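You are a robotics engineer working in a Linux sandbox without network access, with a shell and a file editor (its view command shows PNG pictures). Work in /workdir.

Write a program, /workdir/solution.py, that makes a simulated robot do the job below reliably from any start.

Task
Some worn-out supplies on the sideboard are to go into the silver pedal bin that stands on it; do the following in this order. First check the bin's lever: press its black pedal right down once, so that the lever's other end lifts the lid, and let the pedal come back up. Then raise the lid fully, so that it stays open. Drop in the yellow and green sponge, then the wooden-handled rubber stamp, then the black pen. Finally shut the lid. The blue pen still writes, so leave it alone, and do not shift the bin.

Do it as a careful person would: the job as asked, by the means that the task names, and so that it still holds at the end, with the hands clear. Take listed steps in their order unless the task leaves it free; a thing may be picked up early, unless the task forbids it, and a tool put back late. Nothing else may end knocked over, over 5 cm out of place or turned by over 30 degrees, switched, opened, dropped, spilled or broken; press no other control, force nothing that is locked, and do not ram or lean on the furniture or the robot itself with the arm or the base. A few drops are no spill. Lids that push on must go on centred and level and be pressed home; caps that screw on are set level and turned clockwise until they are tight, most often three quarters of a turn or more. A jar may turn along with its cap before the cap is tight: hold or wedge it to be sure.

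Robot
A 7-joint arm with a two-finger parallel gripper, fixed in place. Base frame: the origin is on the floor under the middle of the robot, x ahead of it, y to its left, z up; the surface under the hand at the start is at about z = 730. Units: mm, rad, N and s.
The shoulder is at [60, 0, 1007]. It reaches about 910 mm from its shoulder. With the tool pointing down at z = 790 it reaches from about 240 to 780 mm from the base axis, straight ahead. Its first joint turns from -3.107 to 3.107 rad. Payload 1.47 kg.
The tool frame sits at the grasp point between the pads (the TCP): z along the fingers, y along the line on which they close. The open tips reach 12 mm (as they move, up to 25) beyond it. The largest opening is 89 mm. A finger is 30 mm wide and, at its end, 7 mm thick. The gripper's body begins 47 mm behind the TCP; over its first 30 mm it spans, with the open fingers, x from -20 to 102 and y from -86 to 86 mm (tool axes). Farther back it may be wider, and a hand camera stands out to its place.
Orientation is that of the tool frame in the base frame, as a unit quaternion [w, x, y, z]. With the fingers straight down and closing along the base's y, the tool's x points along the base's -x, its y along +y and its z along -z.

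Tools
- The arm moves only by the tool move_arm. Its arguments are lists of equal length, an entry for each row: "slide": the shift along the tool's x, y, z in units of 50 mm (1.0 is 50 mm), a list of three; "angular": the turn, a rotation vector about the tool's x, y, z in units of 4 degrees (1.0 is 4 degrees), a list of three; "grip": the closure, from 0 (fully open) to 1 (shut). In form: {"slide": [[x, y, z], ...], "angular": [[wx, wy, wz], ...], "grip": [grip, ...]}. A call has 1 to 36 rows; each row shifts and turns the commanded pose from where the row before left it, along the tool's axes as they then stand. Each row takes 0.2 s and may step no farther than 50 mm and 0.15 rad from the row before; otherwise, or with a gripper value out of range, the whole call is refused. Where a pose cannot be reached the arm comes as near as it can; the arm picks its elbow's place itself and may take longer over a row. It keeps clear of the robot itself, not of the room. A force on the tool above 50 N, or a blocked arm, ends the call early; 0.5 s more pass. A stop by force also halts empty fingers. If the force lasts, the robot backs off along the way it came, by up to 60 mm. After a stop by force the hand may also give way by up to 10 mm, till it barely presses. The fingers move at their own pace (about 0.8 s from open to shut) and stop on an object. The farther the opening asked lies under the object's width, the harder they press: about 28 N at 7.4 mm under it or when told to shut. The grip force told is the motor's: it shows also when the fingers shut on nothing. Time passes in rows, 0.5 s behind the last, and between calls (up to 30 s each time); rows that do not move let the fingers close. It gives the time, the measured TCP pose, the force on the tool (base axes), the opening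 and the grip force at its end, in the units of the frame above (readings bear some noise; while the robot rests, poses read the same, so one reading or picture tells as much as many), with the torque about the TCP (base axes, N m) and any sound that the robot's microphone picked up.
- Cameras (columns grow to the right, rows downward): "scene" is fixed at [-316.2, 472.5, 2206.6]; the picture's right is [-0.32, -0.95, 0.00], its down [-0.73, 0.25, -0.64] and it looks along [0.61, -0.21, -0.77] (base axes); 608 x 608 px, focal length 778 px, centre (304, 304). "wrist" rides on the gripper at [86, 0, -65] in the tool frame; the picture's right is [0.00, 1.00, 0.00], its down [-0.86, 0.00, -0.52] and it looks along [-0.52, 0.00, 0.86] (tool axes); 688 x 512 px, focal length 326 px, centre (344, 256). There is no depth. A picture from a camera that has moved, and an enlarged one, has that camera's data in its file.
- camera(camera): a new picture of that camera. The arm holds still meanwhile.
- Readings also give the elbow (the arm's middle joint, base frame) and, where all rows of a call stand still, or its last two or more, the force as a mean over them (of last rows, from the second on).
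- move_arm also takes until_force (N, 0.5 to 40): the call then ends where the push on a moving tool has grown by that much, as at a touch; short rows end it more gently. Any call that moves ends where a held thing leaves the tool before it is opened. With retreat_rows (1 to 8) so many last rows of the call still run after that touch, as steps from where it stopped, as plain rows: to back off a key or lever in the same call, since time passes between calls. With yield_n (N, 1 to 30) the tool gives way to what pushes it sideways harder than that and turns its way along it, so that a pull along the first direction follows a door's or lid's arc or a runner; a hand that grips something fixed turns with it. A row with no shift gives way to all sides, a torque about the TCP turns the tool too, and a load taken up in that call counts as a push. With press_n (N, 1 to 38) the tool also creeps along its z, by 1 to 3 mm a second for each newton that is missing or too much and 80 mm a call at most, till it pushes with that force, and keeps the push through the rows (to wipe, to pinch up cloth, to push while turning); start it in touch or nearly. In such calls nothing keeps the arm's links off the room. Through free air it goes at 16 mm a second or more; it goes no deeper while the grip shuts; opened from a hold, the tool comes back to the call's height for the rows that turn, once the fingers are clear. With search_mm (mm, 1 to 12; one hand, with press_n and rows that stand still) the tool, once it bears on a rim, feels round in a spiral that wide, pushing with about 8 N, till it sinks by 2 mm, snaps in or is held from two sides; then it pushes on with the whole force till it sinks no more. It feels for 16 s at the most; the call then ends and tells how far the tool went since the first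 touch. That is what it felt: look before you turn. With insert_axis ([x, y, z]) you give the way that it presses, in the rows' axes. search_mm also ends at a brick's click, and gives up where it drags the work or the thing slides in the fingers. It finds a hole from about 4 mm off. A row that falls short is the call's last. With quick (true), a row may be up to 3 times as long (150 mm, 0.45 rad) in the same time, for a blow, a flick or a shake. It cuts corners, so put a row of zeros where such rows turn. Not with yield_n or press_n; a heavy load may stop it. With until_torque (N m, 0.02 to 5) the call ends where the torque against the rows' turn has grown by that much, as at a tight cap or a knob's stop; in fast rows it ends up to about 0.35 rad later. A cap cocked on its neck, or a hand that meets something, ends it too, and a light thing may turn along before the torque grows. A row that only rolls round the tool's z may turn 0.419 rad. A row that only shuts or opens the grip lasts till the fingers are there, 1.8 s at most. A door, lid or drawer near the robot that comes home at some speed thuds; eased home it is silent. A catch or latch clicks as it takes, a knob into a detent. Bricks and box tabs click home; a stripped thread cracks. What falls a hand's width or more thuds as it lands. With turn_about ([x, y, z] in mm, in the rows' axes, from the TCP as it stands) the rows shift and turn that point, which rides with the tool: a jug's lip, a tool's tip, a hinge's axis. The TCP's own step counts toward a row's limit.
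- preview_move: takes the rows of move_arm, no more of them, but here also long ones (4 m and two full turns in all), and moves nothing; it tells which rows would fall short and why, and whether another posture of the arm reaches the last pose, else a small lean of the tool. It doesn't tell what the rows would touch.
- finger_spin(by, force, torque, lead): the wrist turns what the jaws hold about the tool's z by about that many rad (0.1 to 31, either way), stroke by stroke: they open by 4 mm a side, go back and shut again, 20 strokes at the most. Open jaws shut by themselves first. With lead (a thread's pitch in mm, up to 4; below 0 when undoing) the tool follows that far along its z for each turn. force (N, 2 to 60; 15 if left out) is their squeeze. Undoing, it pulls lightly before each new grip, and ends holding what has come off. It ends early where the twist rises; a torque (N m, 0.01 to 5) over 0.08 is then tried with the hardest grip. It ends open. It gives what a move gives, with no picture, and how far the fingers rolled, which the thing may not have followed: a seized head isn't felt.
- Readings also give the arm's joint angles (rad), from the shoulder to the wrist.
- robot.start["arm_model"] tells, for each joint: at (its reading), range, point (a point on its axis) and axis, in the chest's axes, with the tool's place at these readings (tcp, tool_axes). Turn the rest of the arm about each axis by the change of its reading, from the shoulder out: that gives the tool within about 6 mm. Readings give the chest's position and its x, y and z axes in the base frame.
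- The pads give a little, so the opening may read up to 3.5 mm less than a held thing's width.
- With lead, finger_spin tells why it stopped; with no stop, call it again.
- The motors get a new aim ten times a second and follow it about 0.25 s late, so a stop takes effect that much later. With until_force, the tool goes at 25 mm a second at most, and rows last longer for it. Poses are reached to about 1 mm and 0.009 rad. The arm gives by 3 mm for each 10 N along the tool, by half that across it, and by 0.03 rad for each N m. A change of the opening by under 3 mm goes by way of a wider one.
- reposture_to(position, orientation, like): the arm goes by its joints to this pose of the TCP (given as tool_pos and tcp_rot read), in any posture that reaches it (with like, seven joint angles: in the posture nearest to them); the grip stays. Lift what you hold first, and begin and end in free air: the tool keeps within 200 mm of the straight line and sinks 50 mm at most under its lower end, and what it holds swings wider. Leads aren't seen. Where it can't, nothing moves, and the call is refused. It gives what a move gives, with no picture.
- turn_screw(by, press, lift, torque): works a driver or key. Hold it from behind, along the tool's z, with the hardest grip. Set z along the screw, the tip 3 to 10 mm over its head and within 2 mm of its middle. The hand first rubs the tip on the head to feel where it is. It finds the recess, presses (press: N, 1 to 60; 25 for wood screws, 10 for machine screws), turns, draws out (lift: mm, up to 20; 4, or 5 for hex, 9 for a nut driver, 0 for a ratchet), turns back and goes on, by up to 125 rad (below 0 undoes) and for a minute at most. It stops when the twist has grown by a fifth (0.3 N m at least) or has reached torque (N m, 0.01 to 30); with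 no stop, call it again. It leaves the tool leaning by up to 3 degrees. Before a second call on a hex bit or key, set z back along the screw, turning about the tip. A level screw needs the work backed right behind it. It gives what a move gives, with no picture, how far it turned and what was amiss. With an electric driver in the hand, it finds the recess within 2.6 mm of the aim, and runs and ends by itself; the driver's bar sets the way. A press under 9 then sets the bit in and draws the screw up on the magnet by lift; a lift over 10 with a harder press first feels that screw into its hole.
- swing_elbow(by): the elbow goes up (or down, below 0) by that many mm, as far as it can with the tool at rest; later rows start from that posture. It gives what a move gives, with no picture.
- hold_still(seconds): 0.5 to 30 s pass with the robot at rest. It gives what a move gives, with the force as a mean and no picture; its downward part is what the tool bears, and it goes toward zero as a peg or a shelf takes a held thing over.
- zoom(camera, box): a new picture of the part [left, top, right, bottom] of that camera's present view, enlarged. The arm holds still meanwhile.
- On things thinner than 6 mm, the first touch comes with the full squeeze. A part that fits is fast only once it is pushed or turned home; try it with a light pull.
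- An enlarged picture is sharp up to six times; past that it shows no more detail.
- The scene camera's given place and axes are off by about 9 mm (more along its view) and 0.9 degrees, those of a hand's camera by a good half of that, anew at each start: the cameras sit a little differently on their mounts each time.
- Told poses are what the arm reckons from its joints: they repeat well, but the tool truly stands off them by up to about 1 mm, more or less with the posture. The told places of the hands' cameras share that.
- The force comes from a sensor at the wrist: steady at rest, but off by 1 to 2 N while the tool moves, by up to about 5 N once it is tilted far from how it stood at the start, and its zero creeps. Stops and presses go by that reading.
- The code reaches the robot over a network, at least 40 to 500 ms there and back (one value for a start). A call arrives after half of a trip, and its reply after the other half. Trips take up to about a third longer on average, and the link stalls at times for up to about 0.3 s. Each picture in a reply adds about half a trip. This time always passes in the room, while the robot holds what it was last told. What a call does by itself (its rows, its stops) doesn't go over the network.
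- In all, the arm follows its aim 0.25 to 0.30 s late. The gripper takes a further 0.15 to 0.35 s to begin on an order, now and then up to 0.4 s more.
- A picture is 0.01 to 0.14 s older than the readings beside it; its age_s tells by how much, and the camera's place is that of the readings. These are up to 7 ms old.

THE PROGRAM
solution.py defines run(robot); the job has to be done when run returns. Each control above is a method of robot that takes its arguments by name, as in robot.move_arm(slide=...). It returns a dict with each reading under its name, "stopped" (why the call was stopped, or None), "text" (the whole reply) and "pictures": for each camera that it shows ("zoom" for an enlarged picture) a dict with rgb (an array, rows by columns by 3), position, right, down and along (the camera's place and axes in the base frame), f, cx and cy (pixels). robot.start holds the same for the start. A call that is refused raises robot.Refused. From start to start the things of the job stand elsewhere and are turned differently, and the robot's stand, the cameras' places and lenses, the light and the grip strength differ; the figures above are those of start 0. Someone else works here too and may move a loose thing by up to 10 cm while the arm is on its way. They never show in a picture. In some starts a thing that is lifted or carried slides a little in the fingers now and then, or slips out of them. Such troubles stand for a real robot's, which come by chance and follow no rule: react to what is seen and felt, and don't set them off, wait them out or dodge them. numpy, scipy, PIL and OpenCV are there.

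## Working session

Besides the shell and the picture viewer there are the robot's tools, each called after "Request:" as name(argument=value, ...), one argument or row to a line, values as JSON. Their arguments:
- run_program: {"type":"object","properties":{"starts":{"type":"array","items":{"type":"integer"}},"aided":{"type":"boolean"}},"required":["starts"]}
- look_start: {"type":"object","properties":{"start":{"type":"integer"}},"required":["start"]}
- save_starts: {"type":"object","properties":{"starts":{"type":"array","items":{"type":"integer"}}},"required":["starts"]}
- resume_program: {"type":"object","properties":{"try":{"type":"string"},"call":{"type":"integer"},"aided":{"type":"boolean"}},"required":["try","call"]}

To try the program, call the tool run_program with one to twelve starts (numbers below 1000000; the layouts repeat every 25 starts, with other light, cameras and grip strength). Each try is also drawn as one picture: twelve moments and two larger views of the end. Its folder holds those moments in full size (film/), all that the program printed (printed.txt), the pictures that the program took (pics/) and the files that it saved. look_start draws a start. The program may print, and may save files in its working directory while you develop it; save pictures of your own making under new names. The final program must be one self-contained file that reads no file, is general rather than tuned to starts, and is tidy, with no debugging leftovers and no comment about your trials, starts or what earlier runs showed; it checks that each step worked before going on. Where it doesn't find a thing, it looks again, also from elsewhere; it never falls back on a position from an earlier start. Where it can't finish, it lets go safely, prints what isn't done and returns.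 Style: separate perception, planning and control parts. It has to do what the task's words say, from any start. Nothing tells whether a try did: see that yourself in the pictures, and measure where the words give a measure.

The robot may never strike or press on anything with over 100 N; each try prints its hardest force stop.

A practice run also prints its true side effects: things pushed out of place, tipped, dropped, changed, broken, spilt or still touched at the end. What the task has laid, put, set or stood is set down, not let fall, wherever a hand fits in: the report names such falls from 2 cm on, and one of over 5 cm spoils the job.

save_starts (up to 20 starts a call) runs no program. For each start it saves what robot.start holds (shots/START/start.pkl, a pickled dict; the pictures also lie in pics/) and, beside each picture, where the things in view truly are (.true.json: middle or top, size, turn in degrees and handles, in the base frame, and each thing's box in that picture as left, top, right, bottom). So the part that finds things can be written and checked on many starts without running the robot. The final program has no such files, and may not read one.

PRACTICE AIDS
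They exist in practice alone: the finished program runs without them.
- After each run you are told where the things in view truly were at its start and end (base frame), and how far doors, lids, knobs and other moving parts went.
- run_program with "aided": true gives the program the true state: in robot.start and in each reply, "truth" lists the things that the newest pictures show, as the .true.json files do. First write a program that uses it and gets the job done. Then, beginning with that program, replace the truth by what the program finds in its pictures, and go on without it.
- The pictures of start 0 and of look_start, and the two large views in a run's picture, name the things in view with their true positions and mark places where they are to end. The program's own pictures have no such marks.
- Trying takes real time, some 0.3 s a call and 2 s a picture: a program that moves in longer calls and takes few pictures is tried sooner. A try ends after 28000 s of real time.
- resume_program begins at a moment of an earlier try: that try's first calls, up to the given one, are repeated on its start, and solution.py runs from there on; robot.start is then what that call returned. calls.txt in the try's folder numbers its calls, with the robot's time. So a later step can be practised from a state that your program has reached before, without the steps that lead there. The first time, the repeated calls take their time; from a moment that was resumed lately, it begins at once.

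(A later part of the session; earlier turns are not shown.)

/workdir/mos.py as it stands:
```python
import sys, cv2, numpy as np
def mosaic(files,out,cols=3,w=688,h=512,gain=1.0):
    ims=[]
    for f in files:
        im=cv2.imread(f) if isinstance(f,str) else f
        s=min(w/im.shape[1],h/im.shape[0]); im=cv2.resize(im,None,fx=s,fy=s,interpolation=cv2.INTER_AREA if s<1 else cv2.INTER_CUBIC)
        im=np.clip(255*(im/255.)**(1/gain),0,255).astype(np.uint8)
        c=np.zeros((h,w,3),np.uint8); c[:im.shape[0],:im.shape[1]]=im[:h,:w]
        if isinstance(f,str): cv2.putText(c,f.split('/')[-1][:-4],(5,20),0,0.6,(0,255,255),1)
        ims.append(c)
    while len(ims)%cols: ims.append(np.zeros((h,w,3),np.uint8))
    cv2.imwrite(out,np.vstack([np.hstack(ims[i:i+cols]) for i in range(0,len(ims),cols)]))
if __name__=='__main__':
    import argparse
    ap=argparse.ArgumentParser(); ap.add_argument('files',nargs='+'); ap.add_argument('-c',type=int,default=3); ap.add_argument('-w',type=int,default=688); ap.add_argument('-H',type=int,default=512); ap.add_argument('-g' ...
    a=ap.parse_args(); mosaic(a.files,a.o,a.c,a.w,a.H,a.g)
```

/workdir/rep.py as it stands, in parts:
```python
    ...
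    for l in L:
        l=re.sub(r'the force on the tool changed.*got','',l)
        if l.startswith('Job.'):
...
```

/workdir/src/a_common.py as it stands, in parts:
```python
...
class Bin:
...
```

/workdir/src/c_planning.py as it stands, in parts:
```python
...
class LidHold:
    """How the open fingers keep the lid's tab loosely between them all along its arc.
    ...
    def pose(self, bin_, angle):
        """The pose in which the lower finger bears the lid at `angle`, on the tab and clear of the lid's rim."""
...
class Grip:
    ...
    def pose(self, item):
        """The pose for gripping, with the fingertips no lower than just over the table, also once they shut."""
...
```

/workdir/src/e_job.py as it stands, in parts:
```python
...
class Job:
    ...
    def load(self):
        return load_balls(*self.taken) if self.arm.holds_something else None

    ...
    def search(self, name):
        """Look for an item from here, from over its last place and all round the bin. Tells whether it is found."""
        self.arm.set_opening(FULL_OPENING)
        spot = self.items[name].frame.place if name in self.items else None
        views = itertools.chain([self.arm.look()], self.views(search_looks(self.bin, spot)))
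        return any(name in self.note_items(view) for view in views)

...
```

Request:
run_program(
  starts=[104,115,116,106,117,101,119,123,100,102,103,105],
)

```text
start 104: the program ran to its end; ended at 254 s after 102 calls; force stops 0; side effects: none; picture: runs/012_start104/film.png
truly, at the start (base frame, mm): pedal middle [629.0, 148.0, 769.0], turned to -0.0 degrees (shut 0.0, open 6.0); pedal bin lid middle [735.0, 43.0, 1093.0], turned to -0.0 degrees (shut 0.0, open 94.0); sponge middle [495.0, -14.0, 746.0]; pedal bin middle [735.0, 42.0, 902.0], turned -135.0 degrees; rubber stamp middle [594.0, -113.0, 769.0], turned 45.0 degrees; pen middle [754.0, 271.0, 735.0], turned 45.0 degrees
truly, at the end (base frame, mm): pedal middle [630.0, 149.0, 769.0], turned to -0.0 degrees (shut 0.0, open 6.0); pedal bin lid middle [735.0, 43.0, 1093.0], turned to -0.0 degrees (shut 0.0, open 94.0); pedal bin middle [736.0, 42.0, 902.0], turned -135.0 degrees
truly, parts that move: pedal turns from 0 (shut) to 6 (open) degrees: -0 at the start, -0 to 6.3 on the way, -0 at the end; pedal bin lid turns from 0 (shut) to 94 (open) degrees: -0 at the start, -0 to 94 on the way, -0 at the end; right sideboard door turns from 0 (shut) to 108 (open) degrees: 0 at the start, 0 to 0 on the way, 0 at the end; left supply cupboard door turns from 0 (shut) to 108 (open) degrees: 0 at the start, 0 to 0 on the way, 0 at the end; parcel scale tare button slides from 0 (shut) to 2 (open) mm: -0 at the start, -0 to -0 on the way, -0 at the end

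start 115: the program ran to its end; ended at 256 s after 102 calls; force stops 0; side effects: none; picture: runs/012_start115/film.png
truly, at the start (base frame, mm): pedal middle [629.0, 148.0, 769.0], turned to -0.0 degrees (shut 0.0, open 6.0); pedal bin lid middle [735.0, 43.0, 1093.0], turned to -0.0 degrees (shut 0.0, open 94.0); sponge middle [495.0, -14.0, 746.0]; pedal bin middle [735.0, 42.0, 902.0], turned -135.0 degrees; rubber stamp middle [594.0, -113.0, 769.0], turned 45.0 degrees; pen middle [754.0, 271.0, 735.0], turned 45.0 degrees
truly, at the end (base frame, mm): pedal middle [631.0, 149.0, 769.0], turned to -0.0 degrees (shut 0.0, open 6.0); pedal bin lid middle [736.0, 43.0, 1093.0], turned to -0.0 degrees (shut 0.0, open 94.0); pedal bin middle [736.0, 42.0, 902.0], turned -135.0 degrees
truly, parts that move: pedal turns from 0 (shut) to 6 (open) degrees: -0 at the start, -0 to 6.4 on the way, -0 at the end; pedal bin lid turns from 0 (shut) to 94 (open) degrees: -0 at the start, -0 to 94 on the way, -0 at the end; right sideboard door turns from 0 (shut) to 108 (open) degrees: 0 at the start, 0 to 0 on the way, 0 at the end; left supply cupboard door turns from 0 (shut) to 108 (open) degrees: 0 at the start, 0 to 0 on the way, 0 at the end; parcel scale tare button slides from 0 (shut) to 2 (open) mm: -0 at the start, -0 to -0 on the way, -0 at the end

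start 116: the program ran to its end; ended at 290 s after 129 calls; force stops 0; side effects: none; picture: runs/012_start116/film.png
truly, at the start (base frame, mm): pedal middle [629.0, 148.0, 769.0], turned to -0.0 degrees (shut 0.0, open 6.0); pedal bin lid middle [735.0, 43.0, 1093.0], turned to -0.0 degrees (shut 0.0, open 94.0); sponge middle [495.0, -14.0, 746.0]; pedal bin middle [735.0, 42.0, 902.0], turned -135.0 degrees; rubber stamp middle [594.0, -113.0, 769.0], turned 45.0 degrees; pen middle [754.0, 271.0, 735.0], turned 45.0 degrees
truly, at the end (base frame, mm): pedal middle [629.0, 149.0, 769.0], turned to -0.0 degrees (shut 0.0, open 6.0); pedal bin lid middle [735.0, 43.0, 1093.0], turned to -0.0 degrees (shut 0.0, open 94.0); pedal bin middle [735.0, 42.0, 902.0], turned -135.0 degrees
truly, parts that move: pedal turns from 0 (shut) to 6 (open) degrees: -0 at the start, -0 to 6.4 on the way, -0 at the end; pedal bin lid turns from 0 (shut) to 94 (open) degrees: -0 at the start, -0 to 94 on the way, -0 at the end; right sideboard door turns from 0 (shut) to 108 (open) degrees: 0 at the start, 0 to 0 on the way, 0 at the end; left supply cupboard door turns from 0 (shut) to 108 (open) degrees: 0 at the start, 0 to 0 on the way, 0 at the end; parcel scale tare button slides from 0 (shut) to 2 (open) mm: -0 at the start, -0 to -0 on the way, -0 at the end

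start 106: the program ran to its end; ended at 273 s after 102 calls; force stops 0; side effects: none; picture: runs/012_start106/film.png
truly, at the start (base frame, mm): pedal middle [559.0, -64.0, 769.0], turned to -0.0 degrees (shut 0.0, open 6.0); pedal bin lid middle [664.0, -169.0, 1093.0], turned to -0.0 degrees (shut 0.0, open 94.0); sponge middle [424.0, -226.0, 746.0]; pedal bin middle [665.0, -170.0, 902.0], turned -135.0 degrees; rubber stamp middle [523.0, -325.0, 769.0], turned 45.0 degrees; pen middle [683.0, 59.0, 735.0], turned 45.0 degrees
truly, at the end (base frame, mm): pedal middle [559.0, -64.0, 769.0], turned to -0.0 degrees (shut 0.0, open 6.0); pedal bin lid middle [664.0, -169.0, 1093.0], turned to -0.0 degrees (shut 0.0, open 94.0); pedal bin middle [665.0, -170.0, 902.0], turned -135.0 degrees
truly, parts that move: pedal turns from 0 (shut) to 6 (open) degrees: -0 at the start, -0 to 6.4 on the way, -0 at the end; pedal bin lid turns from 0 (shut) to 94 (open) degrees: -0 at the start, -0 to 94 on the way, -0 at the end; right sideboard door turns from 0 (shut) to 108 (open) degrees: 0 at the start, 0 to 0 on the way, 0 at the end; left supply cupboard door turns from 0 (shut) to 108 (open) degrees: 0 at the start, 0 to 0 on the way, 0 at the end; parcel scale tare button slides from 0 (shut) to 2 (open) mm: -0 at the start, -0 to -0 on the way, -0 at the end

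start 117: the program ran to its end; ended at 251 s after 102 calls; force stops 0; side effects: none; picture: runs/012_start117/film.png
truly, at the start (base frame, mm): pedal middle [559.0, -64.0, 769.0], turned to -0.0 degrees (shut 0.0, open 6.0); pedal bin lid middle [664.0, -169.0, 1093.0], turned to -0.0 degrees (shut 0.0, open 94.0); sponge middle [424.0, -226.0, 746.0]; pedal bin middle [665.0, -170.0, 902.0], turned -135.0 degrees; rubber stamp middle [523.0, -325.0, 769.0], turned 45.0 degrees; pen middle [683.0, 59.0, 735.0], turned 45.0 degrees
truly, at the end (base frame, mm): pedal middle [559.0, -64.0, 769.0], turned to -0.0 degrees (shut 0.0, open 6.0); pedal bin lid middle [664.0, -169.0, 1093.0], turned to -0.0 degrees (shut 0.0, open 94.0); pedal bin middle [665.0, -170.0, 902.0], turned -135.0 degrees
truly, parts that move: pedal turns from 0 (shut) to 6 (open) degrees: -0 at the start, -0 to 6.3 on the way, -0 at the end; pedal bin lid turns from 0 (shut) to 94 (open) degrees: -0 at the start, -0 to 94 on the way, -0 at the end; right sideboard door turns from 0 (shut) to 108 (open) degrees: 0 at the start, 0 to 0 on the way, 0 at the end; left supply cupboard door turns from 0 (shut) to 108 (open) degrees: 0 at the start, 0 to 0 on the way, 0 at the end; parcel scale tare button slides from 0 (shut) to 2 (open) mm: -0 at the start, -0 to -0 on the way, -0 at the end

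start 101: the program ran to its end; ended at 273 s after 102 calls; force stops 0; side effects: none; picture: runs/012_start101/film.png
truly, at the start (base frame, mm): pedal middle [440.0, 250.0, 769.0], turned to -0.0 degrees (shut 0.0, open 6.0); pedal bin lid middle [589.0, 250.0, 1093.0], turned to -0.0 degrees (shut 0.0, open 94.0); sponge middle [460.0, 40.0, 746.0]; pedal bin middle [590.0, 250.0, 902.0], turned -90.0 degrees; rubber stamp middle [600.0, 40.0, 769.0], turned 90.0 degrees; pen middle [441.0, 425.0, 735.0], turned 90.0 degrees
truly, at the end (base frame, mm): pedal middle [440.0, 250.0, 769.0], turned to -0.0 degrees (shut 0.0, open 6.0); pedal bin lid middle [589.0, 250.0, 1093.0], turned to -0.0 degrees (shut 0.0, open 94.0); pedal bin middle [590.0, 250.0, 902.0], turned -90.0 degrees
truly, parts that move: pedal turns from 0 (shut) to 6 (open) degrees: -0 at the start, -0 to 6.4 on the way, -0 at the end; pedal bin lid turns from 0 (shut) to 94 (open) degrees: -0 at the start, -0 to 94 on the way, -0 at the end; right sideboard door turns from 0 (shut) to 108 (open) degrees: 0 at the start, 0 to 0 on the way, 0 at the end; left supply cupboard door turns from 0 (shut) to 108 (open) degrees: 0 at the start, 0 to 0 on the way, 0 at the end

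start 119: the program ran to its end; ended at 257 s after 106 calls; force stops 0; side effects: none; picture: runs/012_start119/film.png
truly, at the start (base frame, mm): pedal middle [440.0, 250.0, 769.0], turned to -0.0 degrees (shut 0.0, open 6.0); pedal bin lid middle [589.0, 250.0, 1093.0], turned to -0.0 degrees (shut 0.0, open 94.0); sponge middle [460.0, 40.0, 746.0]; pedal bin middle [590.0, 250.0, 902.0], turned -90.0 degrees; rubber stamp middle [600.0, 40.0, 769.0], turned 90.0 degrees; pen middle [441.0, 425.0, 735.0], turned 90.0 degrees
truly, at the end (base frame, mm): pedal middle [440.0, 250.0, 769.0], turned to -0.0 degrees (shut 0.0, open 6.0); pedal bin lid middle [589.0, 250.0, 1093.0], turned to -0.0 degrees (shut 0.0, open 94.0); pedal bin middle [590.0, 250.0, 902.0], turned -90.0 degrees
truly, parts that move: pedal turns from 0 (shut) to 6 (open) degrees: -0 at the start, -0 to 6.4 on the way, -0 at the end; pedal bin lid turns from 0 (shut) to 94 (open) degrees: -0 at the start, -0 to 94 on the way, -0 at the end; right sideboard door turns from 0 (shut) to 108 (open) degrees: 0 at the start, 0 to 0 on the way, 0 at the end; left supply cupboard door turns from 0 (shut) to 108 (open) degrees: 0 at the start, 0 to 0 on the way, 0 at the end

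start 123: the program ran to its end; ended at 296 s after 121 calls; force stops 0; side effects: none; picture: runs/012_start123/film.png
truly, at the start (base frame, mm): pedal middle [490.0, 250.0, 769.0], turned to -0.0 degrees (shut 0.0, open 6.0); pedal bin lid middle [639.0, 250.0, 1093.0], turned to -0.0 degrees (shut 0.0, open 94.0); sponge middle [510.0, 40.0, 746.0]; pedal bin middle [640.0, 250.0, 902.0], turned -90.0 degrees; rubber stamp middle [650.0, 40.0, 769.0], turned 90.0 degrees; pen middle [491.0, 425.0, 735.0], turned 90.0 degrees
truly, at the end (base frame, mm): pedal middle [490.0, 250.0, 769.0], turned to -0.0 degrees (shut 0.0, open 6.0); pedal bin lid middle [788.0, 250.0, 1204.0], turned to 94.0 degrees (shut 0.0, open 94.0); pedal bin middle [640.0, 250.0, 902.0], turned -90.0 degrees
truly, parts that move: pedal turns from 0 (shut) to 6 (open) degrees: -0 at the start, -0 to 6.3 on the way, -0 at the end; pedal bin lid turns from 0 (shut) to 94 (open) degrees: -0 at the start, -0 to 94 on the way, 94 at the end; right sideboard door turns from 0 (shut) to 108 (open) degrees: 0 at the start, 0 to 0 on the way, 0 at the end; left supply cupboard door turns from 0 (shut) to 108 (open) degrees: 0 at the start, 0 to 0 on the way, 0 at the end; parcel scale tare button slides from 0 (shut) to 2 (open) mm: -0 at the start, -0 to -0 on the way, -0 at the end
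Stopped: the lid is not to be seen. Not done: shut the lid.

start 100: the program ran to its end; ended at 245 s after 101 calls; force stops 0; side effects: none; picture: runs/012_start100/film.png
truly, at the start (base frame, mm): pedal middle [390.0, 300.0, 769.0], turned to -0.0 degrees (shut 0.0, open 6.0); pedal bin lid middle [539.0, 300.0, 1093.0], turned to -0.0 degrees (shut 0.0, open 94.0); sponge middle [410.0, 90.0, 746.0]; pedal bin middle [540.0, 300.0, 902.0], turned -90.0 degrees; rubber stamp middle [550.0, 90.0, 769.0], turned 90.0 degrees; pen middle [391.0, 475.0, 735.0], turned 90.0 degrees
truly, at the end (base frame, mm): pedal middle [390.0, 300.0, 769.0], turned to -0.0 degrees (shut 0.0, open 6.0); pedal bin lid middle [539.0, 300.0, 1093.0], turned to -0.0 degrees (shut 0.0, open 94.0); pedal bin middle [540.0, 300.0, 902.0], turned -90.0 degrees
truly, parts that move: pedal turns from 0 (shut) to 6 (open) degrees: -0 at the start, -0 to 6.4 on the way, -0 at the end; pedal bin lid turns from 0 (shut) to 94 (open) degrees: -0 at the start, -0 to 94 on the way, -0 at the end; right sideboard door turns from 0 (shut) to 108 (open) degrees: 0 at the start, 0 to 0 on the way, 0 at the end; left supply cupboard door turns from 0 (shut) to 108 (open) degrees: 0 at the start, 0 to 0 on the way, 0 at the end

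start 102: the program ran to its end; ended at 280 s after 101 calls; force stops 0; side effects: none; picture: runs/012_start102/film.png
truly, at the start (base frame, mm): pedal middle [390.0, 300.0, 769.0], turned to -0.0 degrees (shut 0.0, open 6.0); pedal bin lid middle [539.0, 300.0, 1093.0], turned to -0.0 degrees (shut 0.0, open 94.0); sponge middle [410.0, 90.0, 746.0]; pedal bin middle [540.0, 300.0, 902.0], turned -90.0 degrees; rubber stamp middle [550.0, 90.0, 769.0], turned 90.0 degrees; pen middle [391.0, 475.0, 735.0], turned 90.0 degrees
truly, at the end (base frame, mm): pedal middle [390.0, 300.0, 769.0], turned to -0.0 degrees (shut 0.0, open 6.0); pedal bin lid middle [539.0, 300.0, 1093.0], turned to -0.0 degrees (shut 0.0, open 94.0); pedal bin middle [540.0, 300.0, 902.0], turned -90.0 degrees
truly, parts that move: pedal turns from 0 (shut) to 6 (open) degrees: -0 at the start, -0 to 6.4 on the way, -0 at the end; pedal bin lid turns from 0 (shut) to 94 (open) degrees: -0 at the start, -0 to 94 on the way, -0 at the end; right sideboard door turns from 0 (shut) to 108 (open) degrees: 0 at the start, 0 to 0 on the way, 0 at the end; left supply cupboard door turns from 0 (shut) to 108 (open) degrees: 0 at the start, 0 to 0 on the way, 0 at the end; parcel scale tare button slides from 0 (shut) to 2 (open) mm: -0 at the start, -0 to -0 on the way, -0 at the end

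start 103: the program ran to its end; ended at 284 s after 105 calls; force stops 0; side effects: none; picture: runs/012_start103/film.png
truly, at the start (base frame, mm): pedal middle [390.0, 300.0, 769.0], turned to -0.0 degrees (shut 0.0, open 6.0); pedal bin lid middle [539.0, 300.0, 1093.0], turned to -0.0 degrees (shut 0.0, open 94.0); sponge middle [410.0, 90.0, 746.0]; pedal bin middle [540.0, 300.0, 902.0], turned -90.0 degrees; rubber stamp middle [550.0, 90.0, 769.0], turned 90.0 degrees; pen middle [391.0, 475.0, 735.0], turned 90.0 degrees
truly, at the end (base frame, mm): pedal middle [390.0, 300.0, 769.0], turned to -0.0 degrees (shut 0.0, open 6.0); pedal bin lid middle [539.0, 300.0, 1093.0], turned to -0.0 degrees (shut 0.0, open 94.0); pedal bin middle [540.0, 300.0, 902.0], turned -90.0 degrees
truly, parts that move: pedal turns from 0 (shut) to 6 (open) degrees: -0 at the start, -0 to 6.3 on the way, -0 at the end; pedal bin lid turns from 0 (shut) to 94 (open) degrees: -0 at the start, -0 to 94 on the way, -0 at the end; right sideboard door turns from 0 (shut) to 108 (open) degrees: 0 at the start, 0 to 0 on the way, 0 at the end; left supply cupboard door turns from 0 (shut) to 108 (open) degrees: 0 at the start, 0 to 0 on the way, 0 at the end

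start 105: the program ran to its end; ended at 257 s after 101 calls; force stops 0; side effects: none; picture: runs/012_start105/film.png
truly, at the start (base frame, mm): pedal middle [390.0, 300.0, 769.0], turned to -0.0 degrees (shut 0.0, open 6.0); pedal bin lid middle [539.0, 300.0, 1093.0], turned to -0.0 degrees (shut 0.0, open 94.0); sponge middle [410.0, 90.0, 746.0]; pedal bin middle [540.0, 300.0, 902.0], turned -90.0 degrees; rubber stamp middle [550.0, 90.0, 769.0], turned 90.0 degrees; pen middle [391.0, 475.0, 735.0], turned 90.0 degrees
truly, at the end (base frame, mm): pedal middle [390.0, 300.0, 769.0], turned to -0.0 degrees (shut 0.0, open 6.0); pedal bin lid middle [539.0, 300.0, 1093.0], turned to -0.0 degrees (shut 0.0, open 94.0); pedal bin middle [540.0, 300.0, 902.0], turned -90.0 degrees
truly, parts that move: pedal turns from 0 (shut) to 6 (open) degrees: -0 at the start, -0 to 6.4 on the way, -0 at the end; pedal bin lid turns from 0 (shut) to 94 (open) degrees: -0 at the start, -0 to 94 on the way, -0 at the end; right sideboard door turns from 0 (shut) to 108 (open) degrees: 0 at the start, 0 to 0 on the way, 0 at the end; left supply cupboard door turns from 0 (shut) to 108 (open) degrees: 0 at the start, 0 to 0 on the way, 0 at the end; parcel scale tare button slides from 0 (shut) to 2 (open) mm: -0 at the start, -0 to -0 on the way, -0 at the end
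```

```bash
cd /workdir; python3 rep.py runs/012_* | grep -v "step=0.15"; echo;  sed 's/the force on the tool changed.*got//' runs/012_start123/log.txt | cut -c1-170 | grep -A70 "throw_away.*pen"
```

```text
## runs/012_start100 
    lid ['94.0', '94.0', 'None', '0.0'] widths ['0.0', '23.6', '0.0', '30.0', '0.0', '10.0', '0.0']
## runs/012_start101 
    lid ['93.5', '93.5', 'None', '0.0'] widths ['0.0', '22.4', '0.0', '31.3', '0.0', '9.9', '0.0']
## runs/012_start102 
    lid ['94.0', '94.0', 'None', '0.0'] widths ['0.0', '23.7', '0.0', '31.2', '0.0', '10.0', '0.0']
## runs/012_start103 
    Job.pick_up [1.0s] ==== ('rubber stamp',) -> False
    Job.search [0.3s] ==== ('rubber stamp',) -> True
    lid ['94.0', '94.0', 'None', '0.0'] widths ['0.0', '25.2', '0.0', '31.3', '0.0', '9.9', '0.0']
## runs/012_start104 
    5 Planner.rank [1.1s] 15 plans best 22.3 Grip(yaw=135, lean_y=36, lean_x=0, along=25)
    lid ['94.0', '94.0', 'None', '0.0'] widths ['0.0', '23.2', '0.0', '31.2', '0.0', '10.0', '0.0']
## runs/012_start105 
    lid ['94.0', '94.0', 'None', '0.0'] widths ['0.0', '25.2', '0.0', '31.3', '0.0', '9.9', '0.0']
## runs/012_start106 
    6 Arm.move [0.0s] n=3 step=1.5 {'until_force': 8.0} -> None t=260.8 at [ 564.6  -70.5 1089.6] w=46.1 F=[-0.5, -0.1, 0.2] ['heard: thud']
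    lid ['94.0', '94.0', 'None', '0.0'] widths ['0.0', '27.1', '0.0', '31.2', '0.0', '10.1', '0.0']
## runs/012_start115 
    5 Planner.rank [1.1s] 23 plans best 20.1 Grip(yaw=135, lean_y=36, lean_x=0, along=25)
    lid ['94.0', '94.0', 'None', '0.0'] widths ['0.0', '23.1', '0.0', '29.9', '0.0', '9.9', '0.0']
## runs/012_start116 
    Job.pick_up [0.9s] ==== ('rubber stamp',) -> False
    Job.search [0.2s] ==== ('rubber stamp',) -> True
    5 Planner.rank [1.1s] 19 plans best 20.9 Grip(yaw=-45, lean_y=36, lean_x=0, along=-25)
    Job.pick_up [1.4s] ==== ('black pen',) -> False
    Job.search [1.6s] ==== ('black pen',) -> True
    5 Arm.move [0.0s] n=1 step=14.0 {} -> stopped in row 3: the held thing left the tool; the commanded pose is now the measured one t=204.0 at [754.  286.8 774.3] w=0.0 F=[-0.4, 0.1, -0.3] 
    Job.pick_up [1.7s] ==== ('black pen',) -> False
    Job.search [0.1s] ==== ('black pen',) -> True
    lid ['94.0', '94.0', 'None', '0.0'] widths ['0.0', '25.2', '0.0', '31.3', '0.0', '9.2', '10.0', '0.0']
## runs/012_start117 
    lid ['94.0', '94.0', 'None', '0.0'] widths ['0.0', '22.8', '0.0', '30.0', '0.0', '9.9', '0.0']
## runs/012_start119 
    Job.pick_up [1.0s] ==== ('rubber stamp',) -> False
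    Job.search [0.3s] ==== ('rubber stamp',) -> True
    lid ['94.0', '94.0', 'None', '0.0'] widths ['0.0', '24.7', '0.0', '31.2', '0.0', '10.1', '0.0']
## runs/012_start123 Stopped: the lid is not to be seen. Not done: shut the lid.
    2 Arm.move [0.0s] n=20 step=5.0 {'until_force': 8.0} -> stopped in row 28:  t=87.4 at [ 784.   219.8 1344.2] w=45.6 F=[0.3, 0.0, 0.1] 
    Job.pick_up [1.6s] ==== ('black pen',) -> False
    Job.search [1.6s] ==== ('black pen',) -> True
    lid ['94.0', '94.0', 'None', 'None', 'None', 'None'] widths ['0.0', '21.6', '0.0', '31.2', '0.0', '10.0', '0.0']

Job.throw_away [5.8s] ==== ('black pen',) -> None
Arm.set_opening [0.0s] 46.0 t=229.0 at [ 625.9  250.6 1159.5] w=46.0 F=[0.5, 0.3, -0.1] 
Planner.rank [1.4s] 121 plans best 8.9 LidHold(around=(0, 70), under=(-25, 45), flip=1)
Arm.can_follow [0.0s] True
Arm.move [0.0s] n=1 step=36.0 {} -> None t=233.9 at [ 727.8  185.  1377.4] w=46.0 F=[0.6, 0.5, -0.1] 
Arm.look [0.0s] ()
Eyes.mouth_looks_shut [0.0s] False
Eyes.lid_angle [0.2s] 94.0
Arm.move [0.0s] n=1 step=5.0 {'until_force': 8.0} -> None t=238.4 at [ 776.1  228.4 1359.5] w=46.0 F=[0.5, 0.2, -0.2] 
Arm.move [0.0s] n=18 step=5.0 {'until_force': 8.0} -> None t=258.2 at [ 498.7  245.1 1129.9] w=46.0 F=[0.8, 0.3, -0.1] 
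Arm.move [0.0s] n=2 step=5.0 {'until_force': 8.0} -> None t=259.2 at [ 498.6  245.1 1130.2] w=46.0 F=[0.5, 0.4, 0.0] 
Arm.move [0.0s] n=3 step=1.5 {'until_force': 8.0} -> None t=265.4 at [ 497.3  247.3 1090.6] w=46.0 F=[0.4, 0.6, 0.1] 
Arm.move [0.0s] n=2 step=5.0 {'until_force': 8.0} -> None t=269.5 at [ 432.8  247.  1118.4] w=46.0 F=[0.5, 0.7, -0.5] 
Arm.look [0.0s] ()
Eyes.mouth_looks_shut [0.0s] False
Eyes.lid_angle [0.2s] None
Planner.rank [0.5s] 185 plans best 1.2 None
Arm.can_follow [0.0s] True
Arm.move [0.0s] n=4 step=36.0 {} -> None t=273.8 at [ 474.7  237.3 1266.6] w=46.0 F=[0.6, 0.7, -0.4] 
Arm.look [0.0s] ()
Eyes.mouth_looks_shut [0.0s] False
Eyes.lid_angle [0.3s] None
Planner.rank [0.5s] 141 plans best 1.8 None
Arm.can_follow [0.0s] True
Arm.move [0.0s] n=8 step=36.0 {} -> None t=283.9 at [ 503.3  164.5 1324.7] w=46.0 F=[0.7, 0.3, -0.2] 
Arm.look [0.0s] ()
Eyes.mouth_looks_shut [0.0s] False
Eyes.lid_angle [0.2s] None
Planner.rank [0.6s] 145 plans best 2.0 None
Arm.can_follow [0.0s] True
Arm.move [0.0s] n=7 step=36.0 {} -> None t=292.5 at [ 496.   325.2 1319.5] w=46.0 F=[0.6, 0.3, -0.3] 
Arm.look [0.0s] ()
Eyes.mouth_looks_shut [0.0s] False
Eyes.lid_angle [0.2s] None
Planner.rank [0.1s] 35 plans best 1.0 None
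Arm.can_follow [0.0s] True
Arm.move [0.0s] n=4 step=36.0 {} -> None t=296.2 at [ 430.4  -53.1 1230.8] w=46.0 F=[0.7, 0.8, 0.2] 
Job.withdraw [0.1s] ==== () -> None
```

```bash
cd /workdir; ls runs/012_start123/pics/*wrist.png | tail -5 | xargs python3 mos.py -c 3 -w 550 -H 410 $(ls runs/012_start123/film/* | tail -2 | head -1); grep confirm_bin runs/012_start123/log.txt | cut -c1-70;  grep -h LidHold runs/012*/log.txt | sed 's/.*LidHold//' | sort | uniq -c
```

```text
Eyes.confirm_bin [0.1s] (640.0,250.0,180.0,lid 0.0) mount [ 1.285e+00 
Eyes.confirm_bin [0.2s] (638.0,251.2,179.9,lid 0.0) mount [ 1.031e+00 
Eyes.confirm_bin [0.2s] (640.6,250.9,180.1,lid 0.0) mount [ 1.304e+00 
Eyes.confirm_bin [0.2s] (640.9,250.5,180.3,lid 0.0) mount [ 1.351e+00 
      1 (around=(0, 105), under=(-25, 35), flip=-1)
      8 (around=(0, 105), under=(-25, 35), flip=1)
     11 (around=(0, 70), under=(-25, 35), flip=1)
      4 (around=(0, 70), under=(-25, 45), flip=1)
```

View /workdir/my/m.png

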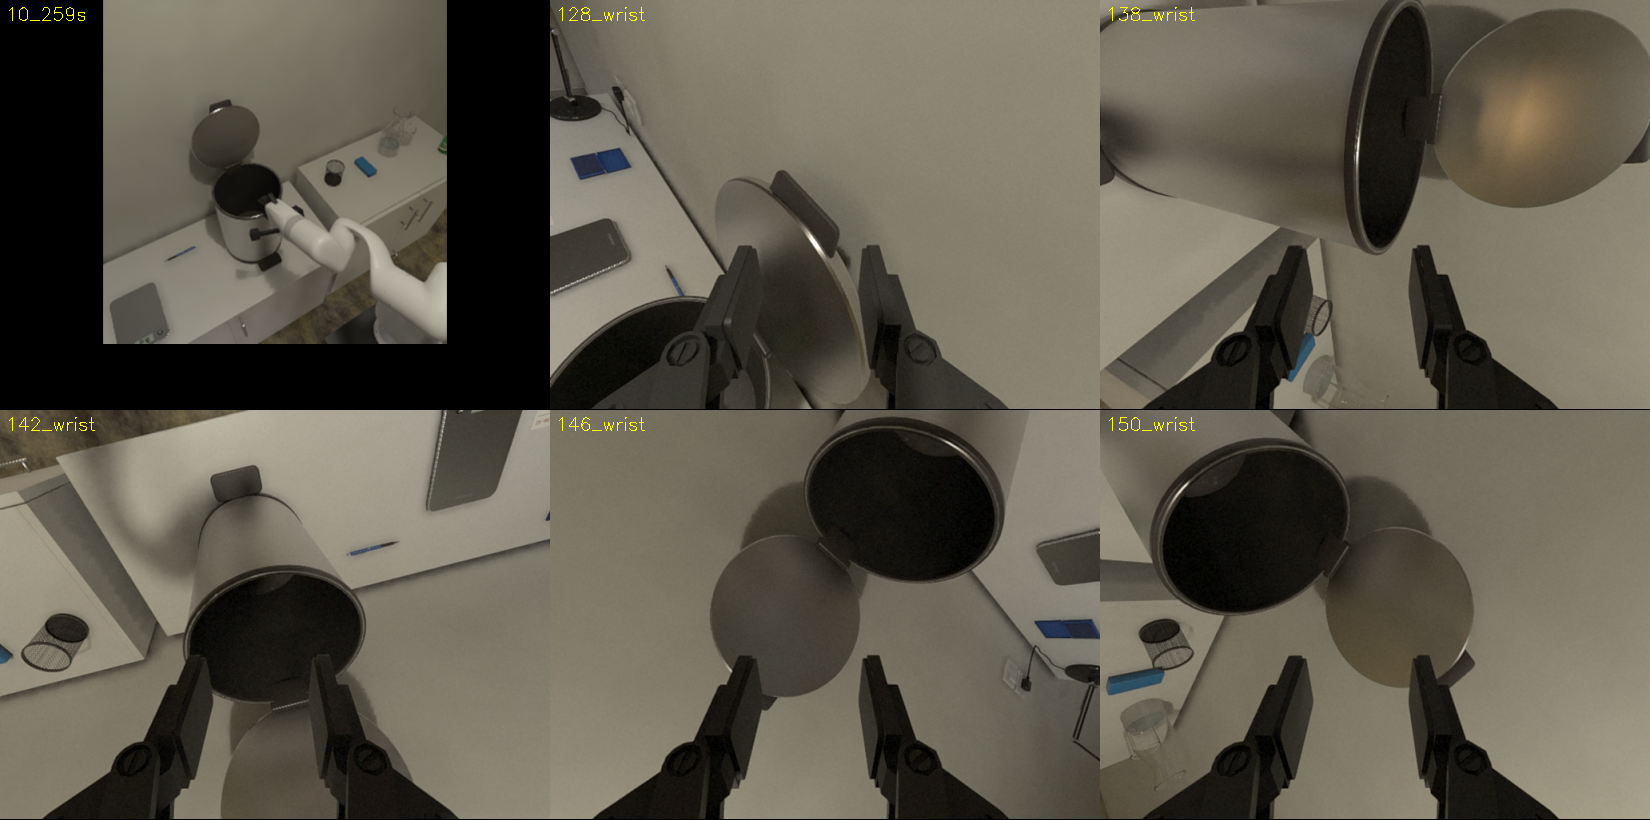

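```bash
cd /workdir; f() { sed 's/the force on the tool changed.*got//' $1 | cut -c1-170; }; grep LidHold runs/012_start123/log.txt; f runs/012_start116/log.txt | grep -A52 "throw_away.*stamp" | grep -v can_follow; echo; f runs/012_start123/log.txt | grep -A26 "throw_away.*stamp" | grep -v can_follow
python3 - <<'EOF'
from fake import *
b=Bin(640,250,np.pi)
for h in (LidHold((0,105),(-25,35),-1),LidHold((0,70),(-25,45),1),LidHold((0,105),(-25,35),1)):
    print(h,[ (a,h.pose(b,np.radians(a)).place.round(1)) for a in (90,92,93.5)])
EOF
```

```text
Planner.rank [2.2s] 139 plans best 10.8 LidHold(around=(0, 105), under=(-25, 35), flip=-1)
Planner.rank [1.4s] 121 plans best 8.9 LidHold(around=(0, 70), under=(-25, 45), flip=1)
Job.throw_away [3.0s] ==== ('rubber stamp',) -> None
Arm.set_opening [0.0s] 88.7 t=169.5 at [ 710.2   32.8 1189.2] w=88.7 F=[-0.1, 0.0, -0.2] 
Planner.rank [1.1s] 19 plans best 20.9 Grip(yaw=-45, lean_y=36, lean_x=0, along=-25)
Arm.move [0.0s] n=4 step=36.0 {} -> None t=175.7 at [704.3 286.1 827.4] w=88.7 F=[0.4, 0.3, 0.0] 
Arm.look [0.0s] ()
Eyes.find_item [0.1s] black pen: None
Job.pick_up [1.4s] ==== ('black pen',) -> False
Arm.set_opening [0.0s] 88.7 t=175.7 at [704.3 286.1 827.4] w=88.7 F=[0.4, 0.3, 0.0] 
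Arm.look [0.0s] ()
Eyes.find_item [0.1s] black pen: None
Planner.rank [0.6s] 148 plans best 1.0 None
Arm.move [0.0s] n=1 step=36.0 {} -> None t=178.7 at [677.  293.9 917.1] w=88.7 F=[0.1, 0.3, 0.1] 
Arm.look [0.0s] ()
Eyes.find_item [0.1s] black pen: None
Planner.rank [0.5s] 165 plans best 0.9 None
Arm.move [0.0s] n=3 step=36.0 {} -> None t=182.8 at [ 512.7  243.5 1152.3] w=88.7 F=[-0.1, 0.4, -0.2] 
Arm.look [0.0s] ()
Eyes.find_item [0.2s] black pen: black pen(755.2,271.3,226,w10.0,m0.77)
Job.search [1.6s] ==== ('black pen',) -> True
Arm.set_opening [0.0s] 88.7 t=182.8 at [ 512.7  243.5 1152.3] w=88.7 F=[-0.1, 0.4, -0.2] 
Planner.rank [1.3s] 61 plans best 18.6 Grip(yaw=-45, lean_y=24, lean_x=-5, along=-25)
Arm.move [0.0s] n=5 step=36.0 {} -> None t=188.7 at [725.1 298.9 841.4] w=88.7 F=[0.1, 0.4, 0.4] 
Arm.look [0.0s] ()
Eyes.find_item [0.1s] black pen: black pen(750.5,267.3,225,w10.0,m0.73)
Planner.rank [0.1s] 3 plans best 1.0 Grip(yaw=-45, lean_y=24, lean_x=-5, along=-25)
Arm.set_opening [0.0s] 68.0 t=190.7 at [725.  299.  840.5] w=68.0 F=[-0.2, 0.1, 0.0] 
Arm.move [0.0s] n=2 step=5.0 {'until_force': 4.0} -> None t=194.8 at [750.8 289.3 773.3] w=68.0 F=[0.0, 0.5, 0.2] 
Arm.move [0.0s] n=1 step=1.5 {'until_force': 4.0} -> stopped in row 18:  t=199.0 at [759.1 287.3 756.5] w=68.0 F=[0.2, 0.3, 1.3] 
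Arm.move [0.0s] n=1 step=1.5 {} -> None t=200.7 at [755.6 287.2 761.9] w=68.0 F=[0.1, 0.5, -0.2] 
Arm.look [0.0s] ()
Eyes.still_there [0.0s] True
Arm.set_opening [0.0s] 0.0 t=202.8 at [755.9 288.1 763.9] w=9.2 F=[0.8, 0.1, 2.4] 
Arm.move [0.0s] n=1 step=14.0 {} -> stopped in row 3: the held thing left the tool; the commanded pose is now the measured one t=204.0 at [754.  286.8 774.3] w=0.0 F=[-0.
Job.pick_up [1.7s] ==== ('black pen',) -> False
Arm.set_opening [0.0s] 88.7 t=205.9 at [754.7 287.6 777.4] w=88.7 F=[0.1, 0.2, 0.2] 
Arm.look [0.0s] ()
Eyes.find_item [0.1s] black pen: black pen(735.1,272.4,2,w10.0,m0.84)
Job.search [0.1s] ==== ('black pen',) -> True
Arm.set_opening [0.0s] 88.7 t=205.9 at [754.7 287.6 777.4] w=88.7 F=[0.1, 0.2, 0.2] 
Planner.rank [1.3s] 103 plans best 3.7 Grip(yaw=165, lean_y=24, lean_x=0, along=0)
Arm.move [0.0s] n=1 step=36.0 {} -> None t=209.3 at [690.7 282.8 840.9] w=88.7 F=[-0.1, 0.3, 0.0] 
Arm.look [0.0s] ()
Eyes.find_item [0.1s] black pen: black pen(737.0,272.4,-177,w10.0,m0.73)
Planner.rank [0.1s] 3 plans best 0.4 Grip(yaw=165, lean_y=24, lean_x=0, along=0)
Arm.set_opening [0.0s] 46.0 t=211.3 at [690.8 283.  840.5] w=46.1 F=[0.0, 0.3, -0.1] 
Arm.move [0.0s] n=2 step=5.0 {'until_force': 4.0} -> None t=215.2 at [722.4 276.  773.4] w=46.1 F=[-0.1, 0.3, -0.1] 

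Job.throw_away [2.5s] ==== ('rubber stamp',) -> None
Arm.set_opening [0.0s] 88.7 t=169.1 at [ 627.9  234.7 1182.9] w=88.8 F=[0.3, 0.0, -0.1] 
Planner.rank [1.2s] 96 plans best 1.4 Grip(yaw=180, lean_y=0, lean_x=0, along=0)
Arm.move [0.0s] n=3 step=36.0 {} -> None t=176.0 at [668.5 -54.2 839. ] w=88.8 F=[0.1, 0.1, 0.0] 
Arm.look [0.0s] ()
Eyes.find_item [0.2s] black pen: None
Job.pick_up [1.6s] ==== ('black pen',) -> False
Arm.set_opening [0.0s] 88.7 t=176.0 at [668.5 -54.2 839. ] w=88.8 F=[0.1, 0.1, 0.0] 
Arm.look [0.0s] ()
Eyes.find_item [0.2s] black pen: None
Planner.rank [0.6s] 102 plans best 1.1 None
Arm.move [0.0s] n=5 step=36.0 {} -> None t=181.8 at [646.9 -36.  932.8] w=88.8 F=[-0.3, 0.0, 0.4] 
Arm.look [0.0s] ()
Eyes.find_item [0.1s] black pen: None
Planner.rank [0.5s] 66 plans best 2.1 None
Arm.move [0.0s] n=9 step=36.0 {} -> None t=191.9 at [ 326.1  215.6 1140.1] w=88.8 F=[0.4, 0.0, 0.3] 
Arm.look [0.0s] ()
Eyes.find_item [0.1s] black pen: black pen(491.0,422.8,270,w10.0,m0.76)
Job.search [1.6s] ==== ('black pen',) -> True
Arm.set_opening [0.0s] 88.7 t=191.9 at [ 326.1  215.6 1140.1] w=88.8 F=[0.4, 0.0, 0.3] 
Planner.rank [1.2s] 103 plans best 6.4 Grip(yaw=0, lean_y=0, lean_x=-5, along=0)
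Arm.move [0.0s] n=4 step=36.0 {} -> None t=198.2 at [484.4 423.8 841.8] w=88.8 F=[0.6, 0.3, 0.3] 
Arm.look [0.0s] ()
LidHold(around=(0, 105), under=(-25, 35), flip=-1) [(90, array([ 773. ,  220.8, 1340.9])), (92, array([ 781.4,  221.7, 1339.1])), (93.5, array([ 787.7,  222.4, 1337.6]))]
LidHold(around=(0, 70), under=(-25, 45), flip=1) [(90, array([ 767.6,  227.6, 1358.5])), (92, array([ 776.6,  228.2, 1357.7])), (93.5, array([ 783.2,  228.6, 1356.8]))]
LidHold(around=(0, 105), under=(-25, 35), flip=1) [(90, array([ 773. ,  220.8, 1340.9])), (92, array([ 781.4,  221.7, 1339.1])), (93.5, array([ 787.7,  222.4, 1337.6]))]
```

```bash
cd /workdir; cat > pic.py <<'EOF'
"""Pairs each look in a run's log with its picture."""
import glob,json,re,sys,numpy as np,cv2
def looks(run):
    P=sorted(f for f in glob.glob(run+'/pics/*.png') if not f.split('/')[-1].startswith('000')); out=[]; w=88.7; mount=np.zeros(7); b=None; i=0
    T=open(run+'/log.txt').read(); T=re.sub(r'\n(?=[ \-\d])',' ',T)
    for l in T.splitlines():
        m=re.search(r' w=([\d.]+)',l)
        if m: w=float(m[1])
        if l.startswith('Arm.look'): out.append(dict(file=P[i],w=w,lines=[],mount=mount,bin=b)); i+=1
        elif l.startswith('Eyes') and out:
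            out[-1]['lines'].append(l)
            m=re.search(r'confirm_bin.*\(([-\d.]+),([-\d.]+),([-\d.]+),.*mount \[(.*)\]',l)
            if m: b=[float(m[k]) for k in(1,2,3)]; mount=np.array(m[4].split(),float); out[-1].update(mount=mount,bin=b)
    return out
def picture(f):
    d=json.load(open(f[:-4]+'.json')); d['rgb']=cv2.imread(f)[...,::-1]; return d
if __name__=='__main__':
    for L in looks(sys.argv[1]):
        s=[l.split('] ',1)[1] for l in L['lines'] if 'find_item' in l and re.search(sys.argv[2],l)]
        if s: print(L['file'].split('/')[-1],s)
EOF
python3 pic.py runs/012_start123 pen; python3 pic.py runs/012_start116 pen
```

```text
008_wrist.png ['black pen: black pen(489.4,423.7,270,w10.0,m0.75)']
049_wrist.png ['black pen: None']
072_wrist.png ['black pen: black pen(670.0,-55.7,359,w10.0,m0.58)']
094_wrist.png ['black pen: None']
095_wrist.png ['black pen: None']
098_wrist.png ['black pen: None']
103_wrist.png ['black pen: black pen(491.0,422.8,270,w10.0,m0.76)']
106_wrist.png ['black pen: black pen(491.5,423.8,89,w10.0,m0.75)']
007_wrist.png ['black pen: black pen(753.8,270.7,225,w10.0,m0.77)']
046_wrist.png ['black pen: None']
069_wrist.png ['black pen: None']
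070_wrist.png ['black pen: None']
074_wrist.png ['black pen: None']
096_wrist.png ['black pen: None']
097_wrist.png ['black pen: None']
100_wrist.png ['black pen: None']
103_wrist.png ['black pen: black pen(755.2,271.3,226,w10.0,m0.77)']
107_wrist.png ['black pen: black pen(750.5,267.3,225,w10.0,m0.73)']
118_wrist.png ['black pen: black pen(735.1,272.4,2,w10.0,m0.84)']
121_wrist.png ['black pen: black pen(737.0,272.4,-177,w10.0,m0.73)']
```

```bash
cd /workdir; A=runs/012_start123/pics; B=runs/012_start116/pics; python3 mos.py $A/072_wrist.png $B/096_wrist.png $B/100_wrist.png $B/107_wrist.png $B/114_wrist.png $B/118_wrist.png -c 3 -w 550 -H 410 -g 1
```

```text
(no output)
```

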